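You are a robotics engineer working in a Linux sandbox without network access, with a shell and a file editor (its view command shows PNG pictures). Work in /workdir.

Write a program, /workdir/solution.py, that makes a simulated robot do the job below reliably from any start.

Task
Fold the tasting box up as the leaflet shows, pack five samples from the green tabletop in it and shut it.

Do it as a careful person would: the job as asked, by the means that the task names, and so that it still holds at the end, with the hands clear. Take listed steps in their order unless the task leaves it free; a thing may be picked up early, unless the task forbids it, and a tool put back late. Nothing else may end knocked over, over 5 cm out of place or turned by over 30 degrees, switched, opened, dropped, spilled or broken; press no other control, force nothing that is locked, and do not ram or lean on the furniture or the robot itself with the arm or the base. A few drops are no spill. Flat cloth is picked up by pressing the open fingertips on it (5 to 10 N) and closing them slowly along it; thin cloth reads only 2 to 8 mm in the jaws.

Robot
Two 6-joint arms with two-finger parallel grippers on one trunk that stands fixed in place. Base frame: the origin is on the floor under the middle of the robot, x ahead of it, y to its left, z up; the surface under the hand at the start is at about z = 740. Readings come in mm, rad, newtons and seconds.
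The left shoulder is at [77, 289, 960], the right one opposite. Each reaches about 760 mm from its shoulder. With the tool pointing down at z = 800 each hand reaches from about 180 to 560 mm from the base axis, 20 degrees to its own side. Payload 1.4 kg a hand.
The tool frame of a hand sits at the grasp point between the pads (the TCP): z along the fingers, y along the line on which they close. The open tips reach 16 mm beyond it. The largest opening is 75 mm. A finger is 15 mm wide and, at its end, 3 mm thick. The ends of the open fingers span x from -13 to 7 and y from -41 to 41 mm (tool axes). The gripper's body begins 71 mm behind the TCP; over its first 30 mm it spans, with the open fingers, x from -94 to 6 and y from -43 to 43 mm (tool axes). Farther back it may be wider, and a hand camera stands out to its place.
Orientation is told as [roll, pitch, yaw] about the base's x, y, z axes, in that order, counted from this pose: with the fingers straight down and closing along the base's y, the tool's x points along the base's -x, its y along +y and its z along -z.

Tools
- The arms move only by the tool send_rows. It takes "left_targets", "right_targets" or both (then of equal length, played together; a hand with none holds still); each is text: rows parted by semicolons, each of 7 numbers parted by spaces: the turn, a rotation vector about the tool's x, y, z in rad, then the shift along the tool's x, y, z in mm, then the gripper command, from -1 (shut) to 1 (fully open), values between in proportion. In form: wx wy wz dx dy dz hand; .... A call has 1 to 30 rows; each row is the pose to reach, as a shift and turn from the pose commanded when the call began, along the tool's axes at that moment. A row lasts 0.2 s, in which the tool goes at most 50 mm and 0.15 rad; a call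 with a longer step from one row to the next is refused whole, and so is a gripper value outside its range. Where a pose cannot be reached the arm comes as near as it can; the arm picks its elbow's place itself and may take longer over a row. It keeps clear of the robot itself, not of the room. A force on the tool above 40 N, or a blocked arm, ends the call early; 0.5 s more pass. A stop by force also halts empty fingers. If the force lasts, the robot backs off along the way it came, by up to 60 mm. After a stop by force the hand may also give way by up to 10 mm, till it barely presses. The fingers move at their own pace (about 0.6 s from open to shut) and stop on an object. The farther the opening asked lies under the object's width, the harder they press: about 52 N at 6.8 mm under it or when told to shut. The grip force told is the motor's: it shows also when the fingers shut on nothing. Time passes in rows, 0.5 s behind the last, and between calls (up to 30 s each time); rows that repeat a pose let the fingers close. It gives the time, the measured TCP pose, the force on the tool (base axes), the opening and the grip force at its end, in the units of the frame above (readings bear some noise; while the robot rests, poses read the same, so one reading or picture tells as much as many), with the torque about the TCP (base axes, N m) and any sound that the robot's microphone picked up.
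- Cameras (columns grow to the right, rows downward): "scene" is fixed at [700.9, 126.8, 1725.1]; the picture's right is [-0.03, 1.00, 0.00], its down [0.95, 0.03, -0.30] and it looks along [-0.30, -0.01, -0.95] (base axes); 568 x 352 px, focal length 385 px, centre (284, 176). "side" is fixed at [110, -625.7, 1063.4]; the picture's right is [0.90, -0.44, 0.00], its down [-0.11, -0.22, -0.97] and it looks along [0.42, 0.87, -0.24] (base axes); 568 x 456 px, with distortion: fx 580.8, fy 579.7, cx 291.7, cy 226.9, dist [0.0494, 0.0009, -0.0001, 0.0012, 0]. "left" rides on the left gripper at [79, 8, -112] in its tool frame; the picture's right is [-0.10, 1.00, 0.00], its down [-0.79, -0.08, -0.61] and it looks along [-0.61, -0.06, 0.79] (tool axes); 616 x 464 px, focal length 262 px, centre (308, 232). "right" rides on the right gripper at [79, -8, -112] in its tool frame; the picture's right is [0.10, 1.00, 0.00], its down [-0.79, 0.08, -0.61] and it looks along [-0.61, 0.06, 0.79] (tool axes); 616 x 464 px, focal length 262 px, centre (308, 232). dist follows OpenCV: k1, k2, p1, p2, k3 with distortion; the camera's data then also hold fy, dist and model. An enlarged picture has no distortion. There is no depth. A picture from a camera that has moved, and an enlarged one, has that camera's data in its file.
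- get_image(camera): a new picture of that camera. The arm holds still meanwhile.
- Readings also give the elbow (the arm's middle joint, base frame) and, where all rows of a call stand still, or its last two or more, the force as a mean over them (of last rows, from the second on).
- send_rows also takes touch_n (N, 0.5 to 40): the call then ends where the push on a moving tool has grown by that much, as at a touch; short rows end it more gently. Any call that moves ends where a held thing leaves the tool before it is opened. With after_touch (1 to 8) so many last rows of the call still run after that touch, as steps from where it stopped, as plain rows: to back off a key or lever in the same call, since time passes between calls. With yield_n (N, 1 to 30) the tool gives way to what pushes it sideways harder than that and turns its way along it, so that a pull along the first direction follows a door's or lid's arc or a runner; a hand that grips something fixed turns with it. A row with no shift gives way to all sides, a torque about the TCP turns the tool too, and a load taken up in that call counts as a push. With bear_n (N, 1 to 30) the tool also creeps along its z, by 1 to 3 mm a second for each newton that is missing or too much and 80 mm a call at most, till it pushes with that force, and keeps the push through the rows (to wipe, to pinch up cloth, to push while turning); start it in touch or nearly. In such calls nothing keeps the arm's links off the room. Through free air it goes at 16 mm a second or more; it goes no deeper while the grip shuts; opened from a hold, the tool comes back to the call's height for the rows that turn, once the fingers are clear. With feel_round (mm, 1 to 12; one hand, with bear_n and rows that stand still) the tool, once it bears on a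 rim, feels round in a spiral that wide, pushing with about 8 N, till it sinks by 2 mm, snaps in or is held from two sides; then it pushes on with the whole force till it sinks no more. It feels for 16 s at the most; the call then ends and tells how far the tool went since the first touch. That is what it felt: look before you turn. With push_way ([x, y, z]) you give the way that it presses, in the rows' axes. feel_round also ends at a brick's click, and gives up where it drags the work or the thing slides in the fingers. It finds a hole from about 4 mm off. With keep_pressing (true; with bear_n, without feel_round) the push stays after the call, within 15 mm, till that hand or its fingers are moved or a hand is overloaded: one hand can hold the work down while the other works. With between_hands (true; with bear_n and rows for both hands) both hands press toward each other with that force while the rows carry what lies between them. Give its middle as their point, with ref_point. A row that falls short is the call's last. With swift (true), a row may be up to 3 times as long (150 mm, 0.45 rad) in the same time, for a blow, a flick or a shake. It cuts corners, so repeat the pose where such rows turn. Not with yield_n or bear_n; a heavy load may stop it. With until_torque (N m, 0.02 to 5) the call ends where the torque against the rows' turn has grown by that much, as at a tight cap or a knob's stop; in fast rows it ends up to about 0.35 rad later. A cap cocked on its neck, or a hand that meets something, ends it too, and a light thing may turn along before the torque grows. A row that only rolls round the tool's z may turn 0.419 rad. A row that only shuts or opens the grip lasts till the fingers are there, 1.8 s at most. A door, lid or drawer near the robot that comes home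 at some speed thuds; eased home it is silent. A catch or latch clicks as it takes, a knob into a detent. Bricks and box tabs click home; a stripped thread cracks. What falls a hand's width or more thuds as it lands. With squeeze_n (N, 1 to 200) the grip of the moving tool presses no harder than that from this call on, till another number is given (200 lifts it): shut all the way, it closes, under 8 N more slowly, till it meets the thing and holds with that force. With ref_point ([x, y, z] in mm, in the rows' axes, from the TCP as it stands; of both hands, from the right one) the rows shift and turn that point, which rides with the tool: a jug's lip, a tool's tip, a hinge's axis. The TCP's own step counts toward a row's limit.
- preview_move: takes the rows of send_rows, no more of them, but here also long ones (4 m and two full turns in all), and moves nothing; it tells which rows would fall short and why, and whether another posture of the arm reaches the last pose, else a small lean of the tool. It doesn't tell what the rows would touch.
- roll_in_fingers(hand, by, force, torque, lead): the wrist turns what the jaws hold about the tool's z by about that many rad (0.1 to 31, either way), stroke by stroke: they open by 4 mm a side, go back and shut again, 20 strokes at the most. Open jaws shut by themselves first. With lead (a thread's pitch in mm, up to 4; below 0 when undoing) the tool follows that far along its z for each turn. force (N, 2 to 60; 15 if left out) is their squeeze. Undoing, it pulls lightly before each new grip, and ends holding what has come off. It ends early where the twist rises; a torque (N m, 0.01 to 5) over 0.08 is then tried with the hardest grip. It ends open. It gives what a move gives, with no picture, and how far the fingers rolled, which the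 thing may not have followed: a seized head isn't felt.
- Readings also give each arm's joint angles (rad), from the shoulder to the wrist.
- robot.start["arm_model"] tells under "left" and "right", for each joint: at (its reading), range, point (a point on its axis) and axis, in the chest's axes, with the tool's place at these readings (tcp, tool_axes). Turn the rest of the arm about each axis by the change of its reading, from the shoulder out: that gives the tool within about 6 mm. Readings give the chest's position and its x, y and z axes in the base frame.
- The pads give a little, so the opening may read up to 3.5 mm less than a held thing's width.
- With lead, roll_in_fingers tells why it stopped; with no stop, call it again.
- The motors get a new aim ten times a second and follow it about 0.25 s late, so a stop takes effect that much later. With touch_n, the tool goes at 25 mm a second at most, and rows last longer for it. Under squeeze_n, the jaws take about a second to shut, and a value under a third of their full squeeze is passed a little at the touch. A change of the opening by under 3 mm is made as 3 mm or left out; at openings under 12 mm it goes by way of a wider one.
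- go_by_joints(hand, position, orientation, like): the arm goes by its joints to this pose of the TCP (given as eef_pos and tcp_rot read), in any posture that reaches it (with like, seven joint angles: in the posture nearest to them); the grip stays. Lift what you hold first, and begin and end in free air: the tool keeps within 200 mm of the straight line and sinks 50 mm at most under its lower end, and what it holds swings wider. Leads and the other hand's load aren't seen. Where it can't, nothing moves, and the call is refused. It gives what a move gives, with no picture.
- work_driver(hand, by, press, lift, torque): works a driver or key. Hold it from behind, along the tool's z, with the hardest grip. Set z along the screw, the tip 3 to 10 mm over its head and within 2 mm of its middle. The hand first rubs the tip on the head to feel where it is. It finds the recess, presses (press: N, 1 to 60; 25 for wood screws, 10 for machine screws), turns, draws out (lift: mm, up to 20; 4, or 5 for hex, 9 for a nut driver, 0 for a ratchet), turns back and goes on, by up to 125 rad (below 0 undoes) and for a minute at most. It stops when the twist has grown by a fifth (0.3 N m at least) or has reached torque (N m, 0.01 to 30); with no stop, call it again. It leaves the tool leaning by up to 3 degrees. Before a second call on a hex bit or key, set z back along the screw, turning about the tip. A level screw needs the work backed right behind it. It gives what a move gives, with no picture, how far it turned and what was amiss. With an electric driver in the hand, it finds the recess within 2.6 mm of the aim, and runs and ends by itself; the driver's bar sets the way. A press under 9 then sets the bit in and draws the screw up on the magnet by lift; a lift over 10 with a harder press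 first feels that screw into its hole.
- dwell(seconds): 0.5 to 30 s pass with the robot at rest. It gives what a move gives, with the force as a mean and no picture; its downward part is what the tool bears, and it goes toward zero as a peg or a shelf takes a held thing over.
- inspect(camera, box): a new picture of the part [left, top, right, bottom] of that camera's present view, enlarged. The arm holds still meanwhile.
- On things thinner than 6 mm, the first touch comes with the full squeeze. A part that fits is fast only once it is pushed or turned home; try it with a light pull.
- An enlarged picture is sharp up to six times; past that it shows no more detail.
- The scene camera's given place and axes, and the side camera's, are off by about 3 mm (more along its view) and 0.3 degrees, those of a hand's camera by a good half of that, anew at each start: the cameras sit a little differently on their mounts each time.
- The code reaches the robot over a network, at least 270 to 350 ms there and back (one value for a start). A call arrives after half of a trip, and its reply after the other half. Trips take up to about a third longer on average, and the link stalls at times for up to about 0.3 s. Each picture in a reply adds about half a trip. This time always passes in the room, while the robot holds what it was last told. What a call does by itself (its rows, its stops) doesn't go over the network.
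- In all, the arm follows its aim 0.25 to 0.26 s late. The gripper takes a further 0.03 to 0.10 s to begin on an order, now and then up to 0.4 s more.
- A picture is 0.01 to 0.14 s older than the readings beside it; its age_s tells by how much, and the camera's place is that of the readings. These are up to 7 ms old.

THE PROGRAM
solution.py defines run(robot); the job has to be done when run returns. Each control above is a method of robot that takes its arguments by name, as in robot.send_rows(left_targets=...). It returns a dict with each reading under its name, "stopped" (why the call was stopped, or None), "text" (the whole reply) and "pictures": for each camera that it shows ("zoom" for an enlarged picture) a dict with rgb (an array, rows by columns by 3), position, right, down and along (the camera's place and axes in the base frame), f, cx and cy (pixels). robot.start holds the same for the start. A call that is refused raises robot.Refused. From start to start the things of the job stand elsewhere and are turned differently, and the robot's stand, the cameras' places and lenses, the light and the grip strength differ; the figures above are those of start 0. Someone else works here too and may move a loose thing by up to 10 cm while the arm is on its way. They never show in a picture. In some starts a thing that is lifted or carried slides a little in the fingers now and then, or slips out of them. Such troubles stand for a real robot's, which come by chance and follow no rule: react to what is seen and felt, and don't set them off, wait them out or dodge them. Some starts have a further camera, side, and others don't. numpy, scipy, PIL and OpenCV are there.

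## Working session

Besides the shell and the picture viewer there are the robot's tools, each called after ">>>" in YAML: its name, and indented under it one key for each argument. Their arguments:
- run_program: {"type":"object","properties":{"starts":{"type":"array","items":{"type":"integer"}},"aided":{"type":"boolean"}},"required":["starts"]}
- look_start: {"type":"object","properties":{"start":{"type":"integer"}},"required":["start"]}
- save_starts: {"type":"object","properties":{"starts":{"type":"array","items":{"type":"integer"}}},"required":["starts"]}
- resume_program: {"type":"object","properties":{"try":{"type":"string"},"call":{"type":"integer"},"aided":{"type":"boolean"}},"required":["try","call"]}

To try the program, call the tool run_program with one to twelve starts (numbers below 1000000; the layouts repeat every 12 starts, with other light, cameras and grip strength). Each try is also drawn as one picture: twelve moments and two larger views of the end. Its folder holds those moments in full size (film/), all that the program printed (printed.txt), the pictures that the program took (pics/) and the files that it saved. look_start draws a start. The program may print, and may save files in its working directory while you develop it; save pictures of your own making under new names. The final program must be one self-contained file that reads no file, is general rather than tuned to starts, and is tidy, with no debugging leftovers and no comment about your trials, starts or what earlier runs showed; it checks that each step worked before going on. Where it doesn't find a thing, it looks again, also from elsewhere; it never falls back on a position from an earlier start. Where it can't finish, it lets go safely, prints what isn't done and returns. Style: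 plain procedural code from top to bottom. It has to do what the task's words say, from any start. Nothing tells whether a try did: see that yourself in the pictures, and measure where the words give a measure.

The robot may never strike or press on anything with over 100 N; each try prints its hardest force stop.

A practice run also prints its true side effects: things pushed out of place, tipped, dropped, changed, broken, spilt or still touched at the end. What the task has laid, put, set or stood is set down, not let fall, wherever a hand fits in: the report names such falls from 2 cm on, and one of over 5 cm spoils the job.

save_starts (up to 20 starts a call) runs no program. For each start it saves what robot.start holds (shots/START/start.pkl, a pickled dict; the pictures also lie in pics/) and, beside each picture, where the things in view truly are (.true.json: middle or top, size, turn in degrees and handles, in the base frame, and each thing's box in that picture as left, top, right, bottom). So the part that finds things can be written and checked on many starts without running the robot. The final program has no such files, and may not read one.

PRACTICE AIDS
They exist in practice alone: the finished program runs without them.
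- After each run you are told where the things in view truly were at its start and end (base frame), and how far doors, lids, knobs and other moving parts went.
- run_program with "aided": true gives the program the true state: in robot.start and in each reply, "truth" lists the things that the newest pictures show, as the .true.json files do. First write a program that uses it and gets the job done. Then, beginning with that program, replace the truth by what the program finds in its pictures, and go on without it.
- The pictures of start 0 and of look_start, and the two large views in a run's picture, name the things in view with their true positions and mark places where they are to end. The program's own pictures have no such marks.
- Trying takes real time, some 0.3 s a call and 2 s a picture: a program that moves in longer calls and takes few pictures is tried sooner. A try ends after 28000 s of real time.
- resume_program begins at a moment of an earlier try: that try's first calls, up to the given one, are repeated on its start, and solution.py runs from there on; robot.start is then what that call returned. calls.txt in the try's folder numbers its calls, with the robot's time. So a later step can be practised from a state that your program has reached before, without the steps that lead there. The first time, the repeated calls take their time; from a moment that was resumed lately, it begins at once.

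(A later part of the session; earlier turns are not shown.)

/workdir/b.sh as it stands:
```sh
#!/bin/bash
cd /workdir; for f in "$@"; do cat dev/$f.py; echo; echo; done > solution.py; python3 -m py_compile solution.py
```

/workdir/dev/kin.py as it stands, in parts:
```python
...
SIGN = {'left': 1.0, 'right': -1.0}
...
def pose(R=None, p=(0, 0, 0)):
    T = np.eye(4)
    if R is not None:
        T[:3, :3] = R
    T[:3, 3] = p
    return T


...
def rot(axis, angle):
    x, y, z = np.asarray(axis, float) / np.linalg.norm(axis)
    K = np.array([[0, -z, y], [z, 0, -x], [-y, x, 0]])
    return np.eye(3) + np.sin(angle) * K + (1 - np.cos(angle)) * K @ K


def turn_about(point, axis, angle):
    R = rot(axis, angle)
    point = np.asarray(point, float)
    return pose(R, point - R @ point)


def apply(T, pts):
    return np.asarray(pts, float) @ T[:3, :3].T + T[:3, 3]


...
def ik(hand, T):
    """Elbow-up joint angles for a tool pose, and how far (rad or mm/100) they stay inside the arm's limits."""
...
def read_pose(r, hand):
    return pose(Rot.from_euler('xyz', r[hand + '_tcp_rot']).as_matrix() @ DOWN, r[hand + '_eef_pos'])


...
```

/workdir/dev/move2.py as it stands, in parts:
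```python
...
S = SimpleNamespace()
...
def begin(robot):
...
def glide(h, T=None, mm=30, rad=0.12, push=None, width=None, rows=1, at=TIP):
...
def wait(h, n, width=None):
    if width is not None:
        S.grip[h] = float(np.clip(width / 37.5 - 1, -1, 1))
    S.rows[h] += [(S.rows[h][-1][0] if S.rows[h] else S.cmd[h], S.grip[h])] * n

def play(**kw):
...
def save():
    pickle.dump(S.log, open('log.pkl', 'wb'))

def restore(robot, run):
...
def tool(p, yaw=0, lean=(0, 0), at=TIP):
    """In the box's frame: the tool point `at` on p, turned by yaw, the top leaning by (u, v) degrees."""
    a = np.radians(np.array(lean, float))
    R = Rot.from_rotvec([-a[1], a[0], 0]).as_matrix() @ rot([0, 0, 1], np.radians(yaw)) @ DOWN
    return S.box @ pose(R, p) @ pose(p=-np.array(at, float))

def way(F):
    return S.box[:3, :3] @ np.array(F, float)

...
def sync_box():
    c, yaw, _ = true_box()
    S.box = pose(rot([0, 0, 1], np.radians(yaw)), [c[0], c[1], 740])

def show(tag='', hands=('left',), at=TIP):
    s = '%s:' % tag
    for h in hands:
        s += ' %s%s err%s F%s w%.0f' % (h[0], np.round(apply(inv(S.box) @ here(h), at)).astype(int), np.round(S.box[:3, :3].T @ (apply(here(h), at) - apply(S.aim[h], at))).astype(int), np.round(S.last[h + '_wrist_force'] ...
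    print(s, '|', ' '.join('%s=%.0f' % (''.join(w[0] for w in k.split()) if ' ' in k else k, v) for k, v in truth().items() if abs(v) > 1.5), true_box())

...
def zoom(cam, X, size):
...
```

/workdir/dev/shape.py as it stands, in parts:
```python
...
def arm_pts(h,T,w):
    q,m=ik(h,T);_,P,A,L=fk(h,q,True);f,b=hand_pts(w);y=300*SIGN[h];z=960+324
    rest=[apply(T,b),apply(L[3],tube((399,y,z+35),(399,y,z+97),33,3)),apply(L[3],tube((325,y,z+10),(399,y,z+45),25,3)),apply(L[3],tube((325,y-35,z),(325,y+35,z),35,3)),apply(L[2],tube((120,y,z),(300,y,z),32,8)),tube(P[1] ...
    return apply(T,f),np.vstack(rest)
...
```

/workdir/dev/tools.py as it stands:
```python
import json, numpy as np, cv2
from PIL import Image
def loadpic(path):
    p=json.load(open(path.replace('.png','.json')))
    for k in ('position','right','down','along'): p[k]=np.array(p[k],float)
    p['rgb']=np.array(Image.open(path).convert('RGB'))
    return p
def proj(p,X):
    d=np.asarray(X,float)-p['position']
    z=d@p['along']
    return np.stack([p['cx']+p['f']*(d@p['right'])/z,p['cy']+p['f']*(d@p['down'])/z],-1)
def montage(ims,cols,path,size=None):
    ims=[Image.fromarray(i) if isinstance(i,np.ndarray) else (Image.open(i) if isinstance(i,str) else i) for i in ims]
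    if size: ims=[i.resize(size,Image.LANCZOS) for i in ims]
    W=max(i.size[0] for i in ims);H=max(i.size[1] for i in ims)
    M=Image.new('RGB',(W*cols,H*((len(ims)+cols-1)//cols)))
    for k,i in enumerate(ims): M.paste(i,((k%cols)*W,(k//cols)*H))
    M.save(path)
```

```bash
cd /workdir; cat >> dev/fold1.py <<'E'

def hold(u, v, yaw, lean, force=12):
    glide(R, tool([u, v, 70], yaw, lean), 45, width=0); glide(R, tool([u, v, 12], yaw, lean), 20); glide(R, tool([u, v, 3], yaw, lean), 5); glide(R, push=[0, 0, -force], rows=3)

def ear(h, s, e, outward, angle, lean=(0, 0)):
    """s: -1 near, 1 far; e: -1 front, 1 back"""
    r, z = (30, 22) if outward else (44, 27)
    yaw = 90 * e * (1 if outward else -1)
    T0 = tool([s * 96.5, e * (73.3 + r), z], yaw, lean, at=(0, 0, 16))
    about = lambda b: turn_about(apply(S.box, [s * 96.5, e * 73.3, 0]), [0, 0, 1], s * e * np.radians(b)) @ T0
    out = pose(p=way([s * 7, 0, 0]))
    glide(h, out @ pose(p=[0, 0, 55]) @ T0, 45, 0.14, width=50); wait(h, 1); glide(h, out @ T0, 15); glide(h, T0, rows=3, width=0); wait(h, 3); play(squeeze_n=200); show('pinched N=%.0f' % S.last[h + '_grasp_force'])
    for b in np.linspace(0, angle, 11)[1:]: glide(h, about(b), rad=0.14)
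    wait(h, 5); play(); show('turned')
    if s > 0 and e < 0: zoom('side', [60, -60, 40], 300)
    for b in np.linspace(angle, 85, 5)[1:]: glide(h, about(b), rad=0.14)
    wait(h, 1); wait(h, 3, 30); glide(h, pose(p=[0, 0, 55]) @ S.aim[h], 20); play(); show('left')
E
cat > dev/exp_c.py <<'E'
def run(robot):
    begin(robot); restore(robot, '016'); sync_box()
    try:
        hold(0, -165, 0, (-5, -20))
        ear(L, -1, -1, True, 148); sync_box()
        ear(L, -1, 1, True, 148); sync_box()
        ear(L, 1, 1, False, 140); sync_box()
        ear(L, 1, -1, False, 140); sync_box()
    finally:
        save()
E
cat > /tmp/reach.py <<'E'
import sys; sys.path.insert(0,'/workdir/dev')
exec(open('/workdir/dev/kin.py').read()); exec(open('/workdir/dev/move2.py').read())
for c,yaw in (([406,130],2),([380,130],0),([340,30],0),([380,60],0),([420,190],0)):
  S.box=pose(rot([0,0,1],np.radians(yaw)),[*c,740]); print('box',c,yaw)
  for s in (-1,1):
   for e in (-1,1):
    out=''
    for h in SIGN:
     for outward in (1,0):
      r,z=(30,22) if outward else (44,27)
      T0=tool([s*96.5,e*(73.3+r),z],90*e*(1 if outward else -1),at=(0,0,16))
      ok=''.join('#' if ik(h,turn_about(apply(S.box,[s*96.5,e*73.3,0]),[0,0,1],s*e*np.radians(b))@T0)[1]>0.04 else '.' for b in range(0,151,15))
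      out+=' %s%s %s'%(h[0],'io'[outward],ok)
    print('  ',s,e,out)
E
python3 /tmp/reach.py
```

```text
box [406, 130] 2
   -1 -1  lo ########### li ........### ro ..######### ri ######.....
   -1 1  lo ########### li ####....... ro ..........# ri ...........
   1 -1  lo ..###...... li .########## ro ........... ri ...........
   1 1  lo ##.......## li ########### ro ........... ri ...........
box [380, 130] 0
   -1 -1  lo ########### li ........### ro ..######### ri ######.....
   -1 1  lo ########### li ####....... ro .........#. ri ...........
   1 -1  lo #####...... li .########## ro ........#.. ri ...........
   1 1  lo ##.......## li ########### ro ........... ri ...........
box [340, 30] 0
   -1 -1  lo ########### li .......#### ro ..######### ri ######.....
   -1 1  lo .########## li #####...... ro ##########. ri ......#####
   1 -1  lo ...###..... li ..######### ro ........### ri ###########
   1 1  lo #.......### li ########### ro .....#..... ri ...........
box [380, 60] 0
   -1 -1  lo ########### li .......#### ro ..######### ri ######.....
   -1 1  lo ########### li #####...... ro ......##### ri .......####
   1 -1  lo ...##...... li .########## ro ........### ri ###########
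   1 1  lo #........## li ########### ro ........... ri ...........
box [420, 190] 0
   -1 -1  lo ########### li ........### ro ..####..... ri ######.....
   -1 1  lo ########### li ###........ ro ........... ri ...........
   1 -1  lo ####....... li ########### ro ........... ri ...........
   1 1  lo ##........# li ########### ro ........... ri ...........
```

```bash
cd /workdir; python3 - <<'E'
s=open('dev/fold1.py').read()
s=s.replace("def ear(h, s, e, outward, angle, lean=(0, 0)):","def ear(h, s, e, outward, angle, b0=0, lean=(0, 0)):")
s=s.replace("""    out = pose(p=way([s * 7, 0, 0]))
    glide(h, out @ pose(p=[0, 0, 55]) @ T0, 45, 0.14, width=50); wait(h, 1); glide(h, out @ T0, 15); glide(h, T0, rows=3, width=0);""","""    out = pose(p=way([s * (7 + b0 * 0.4), 0, 0]))
    glide(h, out @ pose(p=[0, 0, 55]) @ about(b0), 45, 0.14, width=56); wait(h, 1); glide(h, out @ about(b0), 15); glide(h, about(b0), rows=3, width=0);""")
s=s.replace("np.linspace(0, angle, 11)","np.linspace(b0, angle, 11)")
open('dev/fold1.py','w').write(s)
s=open('dev/exp_c.py').read()
s=s.replace("ear(L, 1, -1, False, 140)","glide(L, tool([70, -20, 85], 0), 45, .14); ear(L, 1, -1, False, 140, 18)")
open('dev/exp_c.py','w').write(s)
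E
./b.sh kin move2 fold1 exp_c; T0=016:186 python3 dev/dry.py 0 406 130 | grep -v '|'; tail -1 runs/016_start0/calls.txt
```

```text
restored at 181.7 181.7
!!! call 0 hands 1 body height 18
!!! call 1 hands 2 body height 19
!!! call 9 hands 2 body height 19
!!! call 10 hands 2 body height 19
time 247.0 calls 13
75 186.2 s send_rows
```

```bash
cd /workdir; cat > /tmp/hs.py <<'E'
import sys; sys.path.insert(0,'/workdir/dev')
exec(open('/workdir/dev/kin.py').read()); exec(open('/workdir/dev/move2.py').read())
import shape, itertools
from scipy.spatial import cKDTree
for c,yaw in (([406,130],2),([340,30],0),([420,190],0)):
  S.box=pose(rot([0,0,1],np.radians(yaw)),[*c,740]); print('box',c,yaw)
  trees=[]
  for s,e in ((-1,-1),(1,-1),(-1,1),(1,1)):
      outward=s<0
      r,z=(30,22) if outward else (44,27)
      T0=tool([s*96.5,e*(73.3+r),z],90*e*(1 if outward else -1),at=(0,0,16))
      P=[np.vstack(shape.arm_pts('left',turn_about(apply(S.box,[s*96.5,e*73.3,0]),[0,0,1],s*e*np.radians(b))@T0,30)) for b in range(0,151,15)]
      trees.append(cKDTree(np.vstack(P)))
  res=[]
  for u,yw,lu,lv in itertools.product((-75,0,75),(-45,0,45,90,135),(-30,-15,0,15,30),(-40,-25,-10)):
      T=tool([u,-168,3],yw,(lu,lv))
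      if ik('right',T)[1]<.06: continue
      f,b=shape.arm_pts('right',T,0)
      if b[:,2].min()<775 or f[:,2].min()<739: continue
      P=np.vstack([f,b]); res.append(([t.query(P)[0].min() for t in trees],u,yw,lu,lv))
  for name,key in (('nf',lambda r:r[0][0]),('ff',lambda r:r[0][1]),('all',lambda r:min(r[0]))):
      for lim in (28,45):
        rr=sorted([r for r in res if np.hypot(r[3],r[4])<=lim+2],key=lambda r:-key(r))[:2]
        print('  ',name,lim,[(np.round(r[0]).astype(int).tolist(),)+r[1:] for r in rr])
E
python3 /tmp/hs.py
```

```text
box [406, 130] 2
   nf 28 [([27, 1, 121, 89], 75, 45, 0, -25), ([13, 7, 142, 117], 75, 0, 0, -25)]
   nf 45 [([36, 27, 163, 138], 75, 0, 0, -40), ([27, 1, 121, 89], 75, 45, 0, -25)]
   ff 28 [([0, 50, 84, 141], -75, 135, -15, -25), ([1, 34, 113, 161], -75, -45, -15, -25)]
   ff 45 [([0, 71, 116, 176], -75, -45, -30, -25), ([1, 50, 39, 109], -75, 90, -30, -10)]
   all 28 [([13, 7, 142, 117], 75, 0, 0, -25), ([3, 3, 112, 94], 75, 0, 0, -10)]
   all 45 [([36, 27, 163, 138], 75, 0, 0, -40), ([15, 15, 144, 137], 0, 0, 0, -40)]
box [340, 30] 0
   nf 28 [([60, 1, 142, 107], 75, 45, 15, -25), ([43, 1, 128, 93], 75, 45, 15, -10)]
   nf 45 [([60, 1, 142, 107], 75, 45, 15, -25), ([43, 1, 128, 93], 75, 45, 15, -10)]
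   ff 28 [([0, 50, 84, 141], -75, 135, -15, -25), ([1, 40, 113, 163], -75, -45, -15, -25)]
   ff 45 [([1, 50, 39, 109], -75, 90, -30, -10), ([0, 50, 84, 141], -75, 135, -15, -25)]
   all 28 [([13, 7, 134, 117], 75, 0, 0, -25), ([3, 3, 97, 94], 75, 0, 0, -10)]
   all 45 [([36, 27, 158, 138], 75, 0, 0, -40), ([15, 32, 139, 137], 0, 0, 0, -40)]
box [420, 190] 0
   nf 28 [([30, 1, 127, 89], 75, 45, 0, -25), ([13, 7, 148, 117], 75, 0, 0, -25)]
   nf 45 [([36, 27, 174, 138], 75, 0, 0, -40), ([30, 1, 127, 89], 75, 45, 0, -25)]
   ff 28 [([0, 53, 84, 141], -75, 135, -15, -25), ([1, 37, 65, 106], -75, 135, -15, -10)]
   ff 45 [([0, 70, 116, 176], -75, -45, -30, -25), ([0, 53, 84, 141], -75, 135, -15, -25)]
   all 28 [([13, 7, 148, 117], 75, 0, 0, -25), ([2, 3, 137, 116], 75, 0, -15, -25)]
   all 45 [([36, 27, 174, 138], 75, 0, 0, -40), ([15, 9, 144, 137], 0, 0, 0, -40)]
```

```bash
cd /workdir; cat > dev/exp_c.py <<'E'
def run(robot):
    begin(robot); restore(robot, '016'); sync_box()
    try:
        hold(78, -168, 20, (3, -32))
        ear(L, -1, -1, True, 148); sync_box()
        ear(L, -1, 1, True, 148); sync_box()
        glide(R, rows=2); glide(R, pose(p=[0, 0, 60]) @ S.aim[R]); hold(-75, -168, -45, (-25, -25))
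        ear(L, 1, 1, False, 140); sync_box()
        glide(L, tool([70, -20, 85], 0), 45, .14); ear(L, 1, -1, False, 140, 18); sync_box()
        glide(R, rows=2); glide(R, pose(p=[0, 0, 60]) @ S.aim[R]); play(); zoom('side', [0, 0, 20], 400)
    finally:
        save()
E
./b.sh kin move2 fold1 exp_c; T0=016:186.2 python3 dev/dry.py 0 406 130 | grep -v '|'
```

```text
restored at 186.2 186.2
!!! call 0 hands 23 body height -8
!!! call 1 hands 45 body height -8
!!! call 2 hands 75 body height -8
!!! call 3 hands 97 body height -8
!!! call 4 hands 180 body height -8
!!! call 5 hands 178 body height -8
!!! call 6 hands 170 body height 8
!!! call 7 hands 198 body height 8
!!! call 8 hands 201 body height 8
!!! call 9 hands 97 body height 8
!!! call 10 hands 81 body height 8
!!! call 12 hands 113 body height 8
time 248.64999999999998 calls 15
```

>>> resume_program:
  try: "016_start0"
  call: 75
  aided: true

```text
start 0: the program ran to its end; ended at 252 s after 15 calls; force stops 0; side effects: none; picture: runs/017_start0/film.png
truly, at the start (base frame, mm): tasting box middle [419.0, 137.0, 741.0], turned 5.0 degrees; sample middle [547.0, -97.0, 751.0], turned -93.0 degrees; tasting box inside top [418.0, 139.0, 743.0], turned 5.0 degrees; sample middle [363.0, -113.0, 751.0], turned -84.0 degrees; sample middle [502.0, -109.0, 751.0], turned -87.0 degrees; sample middle [447.0, -107.0, 751.0], turned -86.0 degrees; sample middle [621.0, -152.0, 751.0], turned -75.0 degrees; tasting box left side middle [297.0, 127.0, 741.0], turned to -0.0 degrees (shut 90.0, open 0.0); tasting box left front ear middle [306.0, 24.0, 741.0], turned to -0.0 degrees (shut 90.0, open 0.0); tasting box left back ear middle [288.0, 228.0, 741.0], turned to 0.0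 degrees (shut 90.0, open 0.0); tasting box front wall middle [427.0, 35.0, 741.0], turned to -0.0 degrees (shut 90.0, open 0.0); tasting box wall top middle [430.0, 6.0, 741.0], turned to 0.0 degrees (shut 90.0, open 0.0); tasting box back wall middle [410.0, 239.0, 741.0], turned to 0.0 degrees (shut 90.0, open 0.0); tasting box inner wall middle [432.0, -22.0, 741.0], turned to 0.0 degrees (shut 90.0, open 0.0); tasting box left lid wing middle [291.0, 329.0, 741.0], turned to 0.0 degrees (shut 90.0, open 0.0); tasting box right side middle [540.0, 147.0, 741.0], turned to -0.0 degrees (shut 90.0, open 0.0)
truly, at the end (base frame, mm): tasting box middle [401.0, 126.0, 742.0], turned 2.0 degrees; sample middle [547.0, -97.0, 751.0], turned -93.0 degrees; tasting box inside top [401.0, 127.0, 743.0], turned 2.0 degrees; sample middle [363.0, -113.0, 751.0], turned -84.0 degrees; sample middle [502.0, -109.0, 751.0], turned -87.0 degrees; sample middle [447.0, -107.0, 751.0], turned -86.0 degrees; sample middle [621.0, -152.0, 751.0], turned -75.0 degrees; tasting box right front ear middle [477.0, 47.0, 772.0], turned to 75.6 degrees (shut 90.0, open 0.0); tasting box right side middle [503.0, 128.0, 767.0], turned to 78.6 degrees (shut 90.0, open 0.0); tasting box front wall middle [404.0, 23.0, 742.0], turned to -0.1 degrees (shut 90.0, open 0.0); tasting box wall top middle [405.0, -5.0, 742.0], turned to 0.0 degrees (shut 90.0, open 0.0); tasting box inner wall middle [405.0, -34.0, 742.0], turned to 0.1 degrees (shut 90.0, open 0.0); tasting box left front ear middle [327.0, 45.0, 774.0], turned to 78.8 degrees (shut 90.0, open 0.0); tasting box right back ear middle [473.0, 208.0, 772.0], turned to 74.6 degrees (shut 90.0, open 0.0); tasting box left side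 middle [297.0, 123.0, 766.0], turned to 73.1 degrees (shut 90.0, open 0.0); tasting box back wall middle [398.0, 228.0, 741.0], turned to 0.0 degrees (shut 90.0, open 0.0)
truly, parts that move: tasting box left side turns from 90 (shut) to 0 (open) degrees: -0 at the start, -0 to 135.6 on the way, 73.1 at the end; tasting box left front ear turns from 90 (shut) to 0 (open) degrees: -0 at the start, -2.3 to 146.9 on the way, 78.8 at the end; tasting box left back ear turns from 90 (shut) to 0 (open) degrees: 0 at the start, -2.3 to 147.5 on the way, 79.4 at the end; tasting box front wall turns from 90 (shut) to 0 (open) degrees: -0 at the start, -3.6 to 0.4 on the way, -0.1 at the end; tasting box wall top turns from 90 (shut) to 0 (open) degrees: 0 at the start, -0.2 to 1.2 on the way, 0 at the end; tasting box back wall turns from 90 (shut) to 0 (open) degrees: 0 at the start, -0.5 to 1 on the way, 0 at the end; tasting box inner wall turns from 90 (shut) to 0 (open) degrees: 0 at the start, -0.1 to 1.5 on the way, 0.1 at the end; tasting box left lid wing turns from 90 (shut) to 0 (open) degrees: 0 at the start, 0 to 0.1 on the way, 0.1 at the end
restored at 186.2 186.2
pinched N=52: l[ -99 -104   22] err[-3  2  0] F[-5  5  2] w2 | ns=90 fs=77 ([401.0, 129.0, 742.0], 2.0, 0)
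turned: l[-83 -46  22] err[-4 -1  0] F[ 5 -4  0] w2 | nfe=147 ns=90 fs=77 ([401.0, 129.0, 742.0], 2.0, 0)
left: l[-61 -78  77] err[ 3 -2  0] F[ 1  0 -3] w30 | nfe=79 ns=73 fs=77 ([401.0, 129.0, 742.0], 2.0, 0)
pinched N=52: l[-94 110  28] err[2 4 6] F[-5  2 10] w2 | ns=90 front=-4 ([403.0, 130.0, 743.0], 2.0, 1)
turned: l[-74  45  29] err[ 5 -1  7] F[5 1 3] w2 | nbe=148 ns=91 nfe=79 ([402.0, 129.0, 741.0], 2.0, 0)
left: l[-58  75  77] err[ 5 -1  0] F[-1 -1 -3] w30 | nbe=80 ns=73 nfe=79 ([402.0, 129.0, 742.0], 2.0, 0)
{'right hand out of reach, approached as far as the arm can': "row 23 (row 23: the arm would meet the robot's body; short by 3.0 mm and 0.017 rad)"}
STOP None
pinched N=52: l[ 99 116  30] err[0 0 0] F[ 9 -2  0] w2 | nfe=79 fs=90 front=-2 ([403.0, 131.0, 742.0], 2.0, 0)
turned: l[72 46 30] err[2 4 3] F[-4  3  2] w2 | fbe=140 fs=92 nfe=79 nbe=79 ([404.0, 131.0, 742.0], 2.0, 0)
left: l[58 78 84] err[2 1 2] F[-1  0 -3] w30 | fbe=75 nfe=79 fs=78 nbe=79 ([403.0, 132.0, 742.0], 2.0, 0)
pinched N=53: l[  85 -111   36] err[2 1 9] F[11 -4  2] w2 | ffe=17 nfe=79 fs=91 ns=73 fbe=75 ([404.0, 132.0, 742.0], 2.0, 0)
turned: l[ 71 -42  35] err[1 0 8] F[ 5 -4  0] w2 | ffe=139 fs=92 nfe=79 fbe=75 ns=73 ([404.0, 132.0, 742.0], 2.0, 0)
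left: l[ 57 -80  81] err[ 2 -3 -1] F[ 0  0 -3] w30 | ffe=76 nfe=79 fs=79 fbe=75 ns=73 ([404.0, 132.0, 742.0], 2.0, 0)
```

```bash
cd /workdir
python3 - <<'E'
import sys,glob; sys.path.insert(0,'/workdir/dev')
from tools import *
montage(sorted(glob.glob('/workdir/runs/017_start0/pics/*zoom.png'))[-2:],2,'/tmp/m.png')
E
```

```text
(no output)
```

View /tmp/m.png

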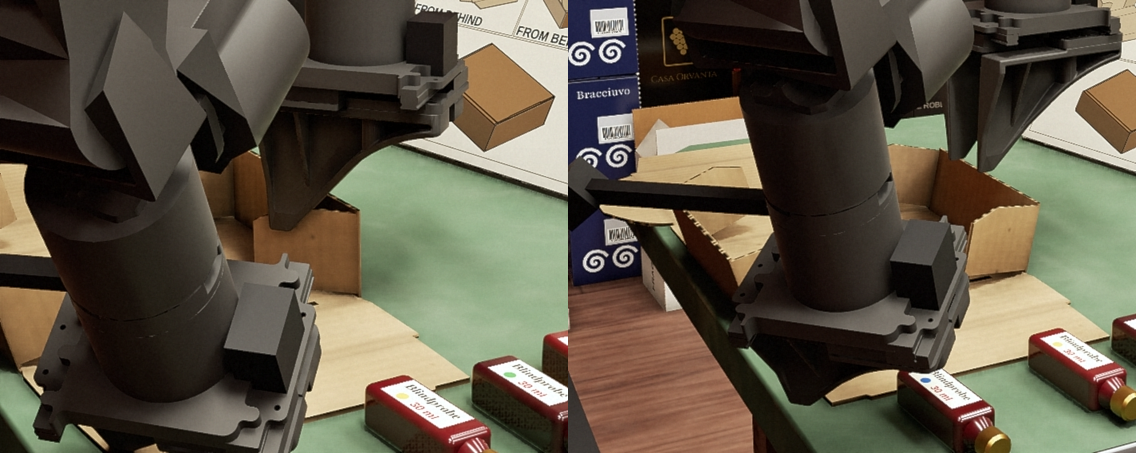

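```bash
cd /workdir; python3 - <<'E'
import pickle,sys,numpy as np
sys.path.insert(0,'dev'); from kin import *
for run,t0 in (('017',187),('016',165),('015',66)):
  L=pickle.load(open(f'runs/{run}_start0/log.pkl','rb'))
  for e in L:
    r=e['r']
    if r['t']<t0 or (run=='015' and r['t']>100): continue
    q=ik('left',read_pose(r,'left'))[0]; c=ik('left',e['cmd']['left'])[0]
    tr={x['name'][12:]:x['now'] for x in r.get('truth',[]) if 'now' in x and abs(x['now'])>95}
    if tr: print(run,round(r['t']),np.round((c-q)*1000),np.round(e['state']['slip']['left'],1),r['left_wrist_force'],r['left_wrist_torque'],r['left_grasp_force'],tr)
E
```

```text
017 197 [ -8. -14.   7.  -8.  10.  14.] [-1. -1.  1. -1.  1.  1.] [4.7, -4.1, -0.5] [0.02, -0.02, -0.09] 52.3 {'left front ear': 146.9}
017 213 [13.  2. 16. -9. -1. -8.] [ 1. -1.  1. -1. -1. -1.] [4.8, 0.8, 2.6] [-0.37, 0.02, 0.05] 52.0 {'left back ear': 147.5}
017 229 [  7.  31. -21.  12. -12.  10.] [-0.1  0.9 -0.8  0.9 -1.   1. ] [-4.3, 3.1, 2.2] [-0.16, -0.11, -0.04] 52.1 {'right back ear': 140.2}
017 245 [  3.   8.  -7.   2. -13. -15.] [ 1. -1.  1. -1. -1. -1.] [5.3, -3.9, -0.4] [0.26, 0.1, 0.1] 52.3 {'right front ear': 139.3}
016 182 [  2.  49.  -6. -49.  -2. -18.] [-1.  1. -1.  1. -1. -1.] [-5.5, 1.0, 9.1] [0.12, -0.23, -0.07] 8.3 {'left side': 135.6}
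015 74 [  4.  17.  49. -12. -19.  24.] [ 1. -1.  1. -1.  1.  1.] [7.1, -2.6, 6.4] [0.22, 0.91, 0.08] 23.8 {'right side': 105.9}
015 76 [  5.  77.  33.  -5. -16.  17.] [ 1.  1.  1. -1.  1. -1.] [-0.7, -0.3, 19.6] [-0.34, 2.01, 0.0] 24.2 {'right side': 117.5}
015 78 [ -1.  74.  14.  36. -38.  22.] [ 1.  1.  1. -1.  1. -1.] [-3.0, 0.9, 16.8] [-0.31, 1.09, -0.12] 21.6 {'right side': 125.8}
015 81 [ -9.  50. -14.  60. -52.  -8.] [-1.  1. -1.  1. -1. -1.] [-5.2, 1.1, 5.8] [0.23, -0.05, 0.15] 19.5 {'right side': 103.6}
015 91 [  5.  22.  42.  -4. -22.  33.] [ 1. -1.  1. -1.  1.  1.] [6.0, -3.5, 6.7] [0.36, 0.9, 0.09] 52.3 {'right side': 107.0}
015 93 [  7.  83.  38. -40.  -3.  18.] [ 1.  1.  1. -1.  1. -1.] [2.0, -2.0, 20.2] [-0.04, 2.91, 0.43] 52.1 {'right side': 122.1}
015 95 [  2.  97.  10. -16. -11.   9.] [ 1.  1.  1. -1.  1. -1.] [-6.2, 2.9, 26.9] [-1.34, 2.95, -0.78] 51.7 {'right side': 135.3}
015 97 [-10.  48.  -7.  55. -58.  -4.] [-1.  1. -1.  1. -1. -1.] [-4.6, 0.9, 4.6] [0.25, -0.08, 0.13] 51.6 {'right side': 103.8}
```

```bash
cd /workdir; cat >> dev/fold1.py <<'E'

def lead(w): return np.array([-3, w / 2, 16.0])
def trail(w): return np.array([-3, -w / 2, 16.0])
E
cat > dev/exp_c.py <<'E'
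def run(robot):
    begin(robot); restore(robot, '017'); sync_box()
    try:
        glide(R, tool([0, -200, 70], 0, (0, -30), trail(45)), 40, width=45)
        glide(L, tool([0, 35, 90], 0, (0, 15)), 40, width=0); play()
        glide(L, tool([0, 35, 12], 0, (0, 15)), 20); glide(L, tool([0, 35, 3], 0, (0, 15)), 5); glide(L, push=[0, 0, -18], rows=3)
        J = lambda v, z, lv=-30, w=45: tool([0, v, z], 0, (0, lv), trail(w))
        glide(R, J(-192, 10), 15); wait(R, 3); glide(R, J(-192, 1.5), 3); glide(R, push=[0, 0, -2], at=trail(45)); wait(R, 1); play(); show('down', (R,), trail(45))
        glide(R, J(-182, 1.5), 3, push=way([0, 6, -1]), at=trail(45)); wait(R, 3); play(); show('push', (R,), trail(45))
        for f, r, F in ((6, 104, 6), (14, 101, 5), (25, 96, 2), (45, 90, 0), (70, 85, 0), (90, 85, 0)):
            a = np.radians(f); n = np.array([0, np.sin(a), np.cos(a)]); d = np.array([0, -np.cos(a), np.sin(a)])
            p = np.array([0, -76.5, 1.5]) + r * d - 1.5 * n
            glide(R, J(p[1], p[2]), 6, push=way(2.5 * n - F * d), at=trail(45)); wait(R, 1); play(); show('f%d' % f, (R,), trail(45))
        zoom('side', [0, -60, 50], 400)
        glide(R, J(-125, 75), 12); glide(R, J(-175, 110), 15); wait(R, 2); play(); show('off', (R,), trail(45))
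        zoom('side', [0, -60, 50], 400)
    finally:
        save()
E
./b.sh kin move2 fold1 exp_c; T0=017:252 python3 dev/dry.py 0 401 126 | grep -v '|';  tail -2 runs/017_start0/calls.txt
```

```text
restored at 251.1 251.1
time 274.9 calls 12
89 251.1 s send_rows
90 251.4 s inspect
```

```bash
cd /workdir && ls dev runs && cat b.sh && wc -l dev/*.py
```

```text
dev:
boxmodel.py
dry.py
exp_a.py
exp_c.py
exp_id.py
fit0.py
fold1.py
kin.py
move0.py
move1.py
move2.py
shape.py
tools.py

runs:
002_start10
003_start0
004_start3
005_start0
006_start0
007_start0
008_start0
009_start0
010_start0
011_start0
012_start0
013_start0
014_start0
015_start0
016_start0
017_start0
#!/bin/bash
cd /workdir; for f in "$@"; do cat dev/$f.py; echo; echo; done > solution.py; python3 -m py_compile solution.py
   40 dev/boxmodel.py
   43 dev/dry.py
   32 dev/exp_a.py
   18 dev/exp_c.py
   26 dev/exp_id.py
   60 dev/fit0.py
   66 dev/fold1.py
   95 dev/kin.py
   64 dev/move0.py
   90 dev/move1.py
  175 dev/move2.py
   30 dev/shape.py
   18 dev/tools.py
  757 total
```

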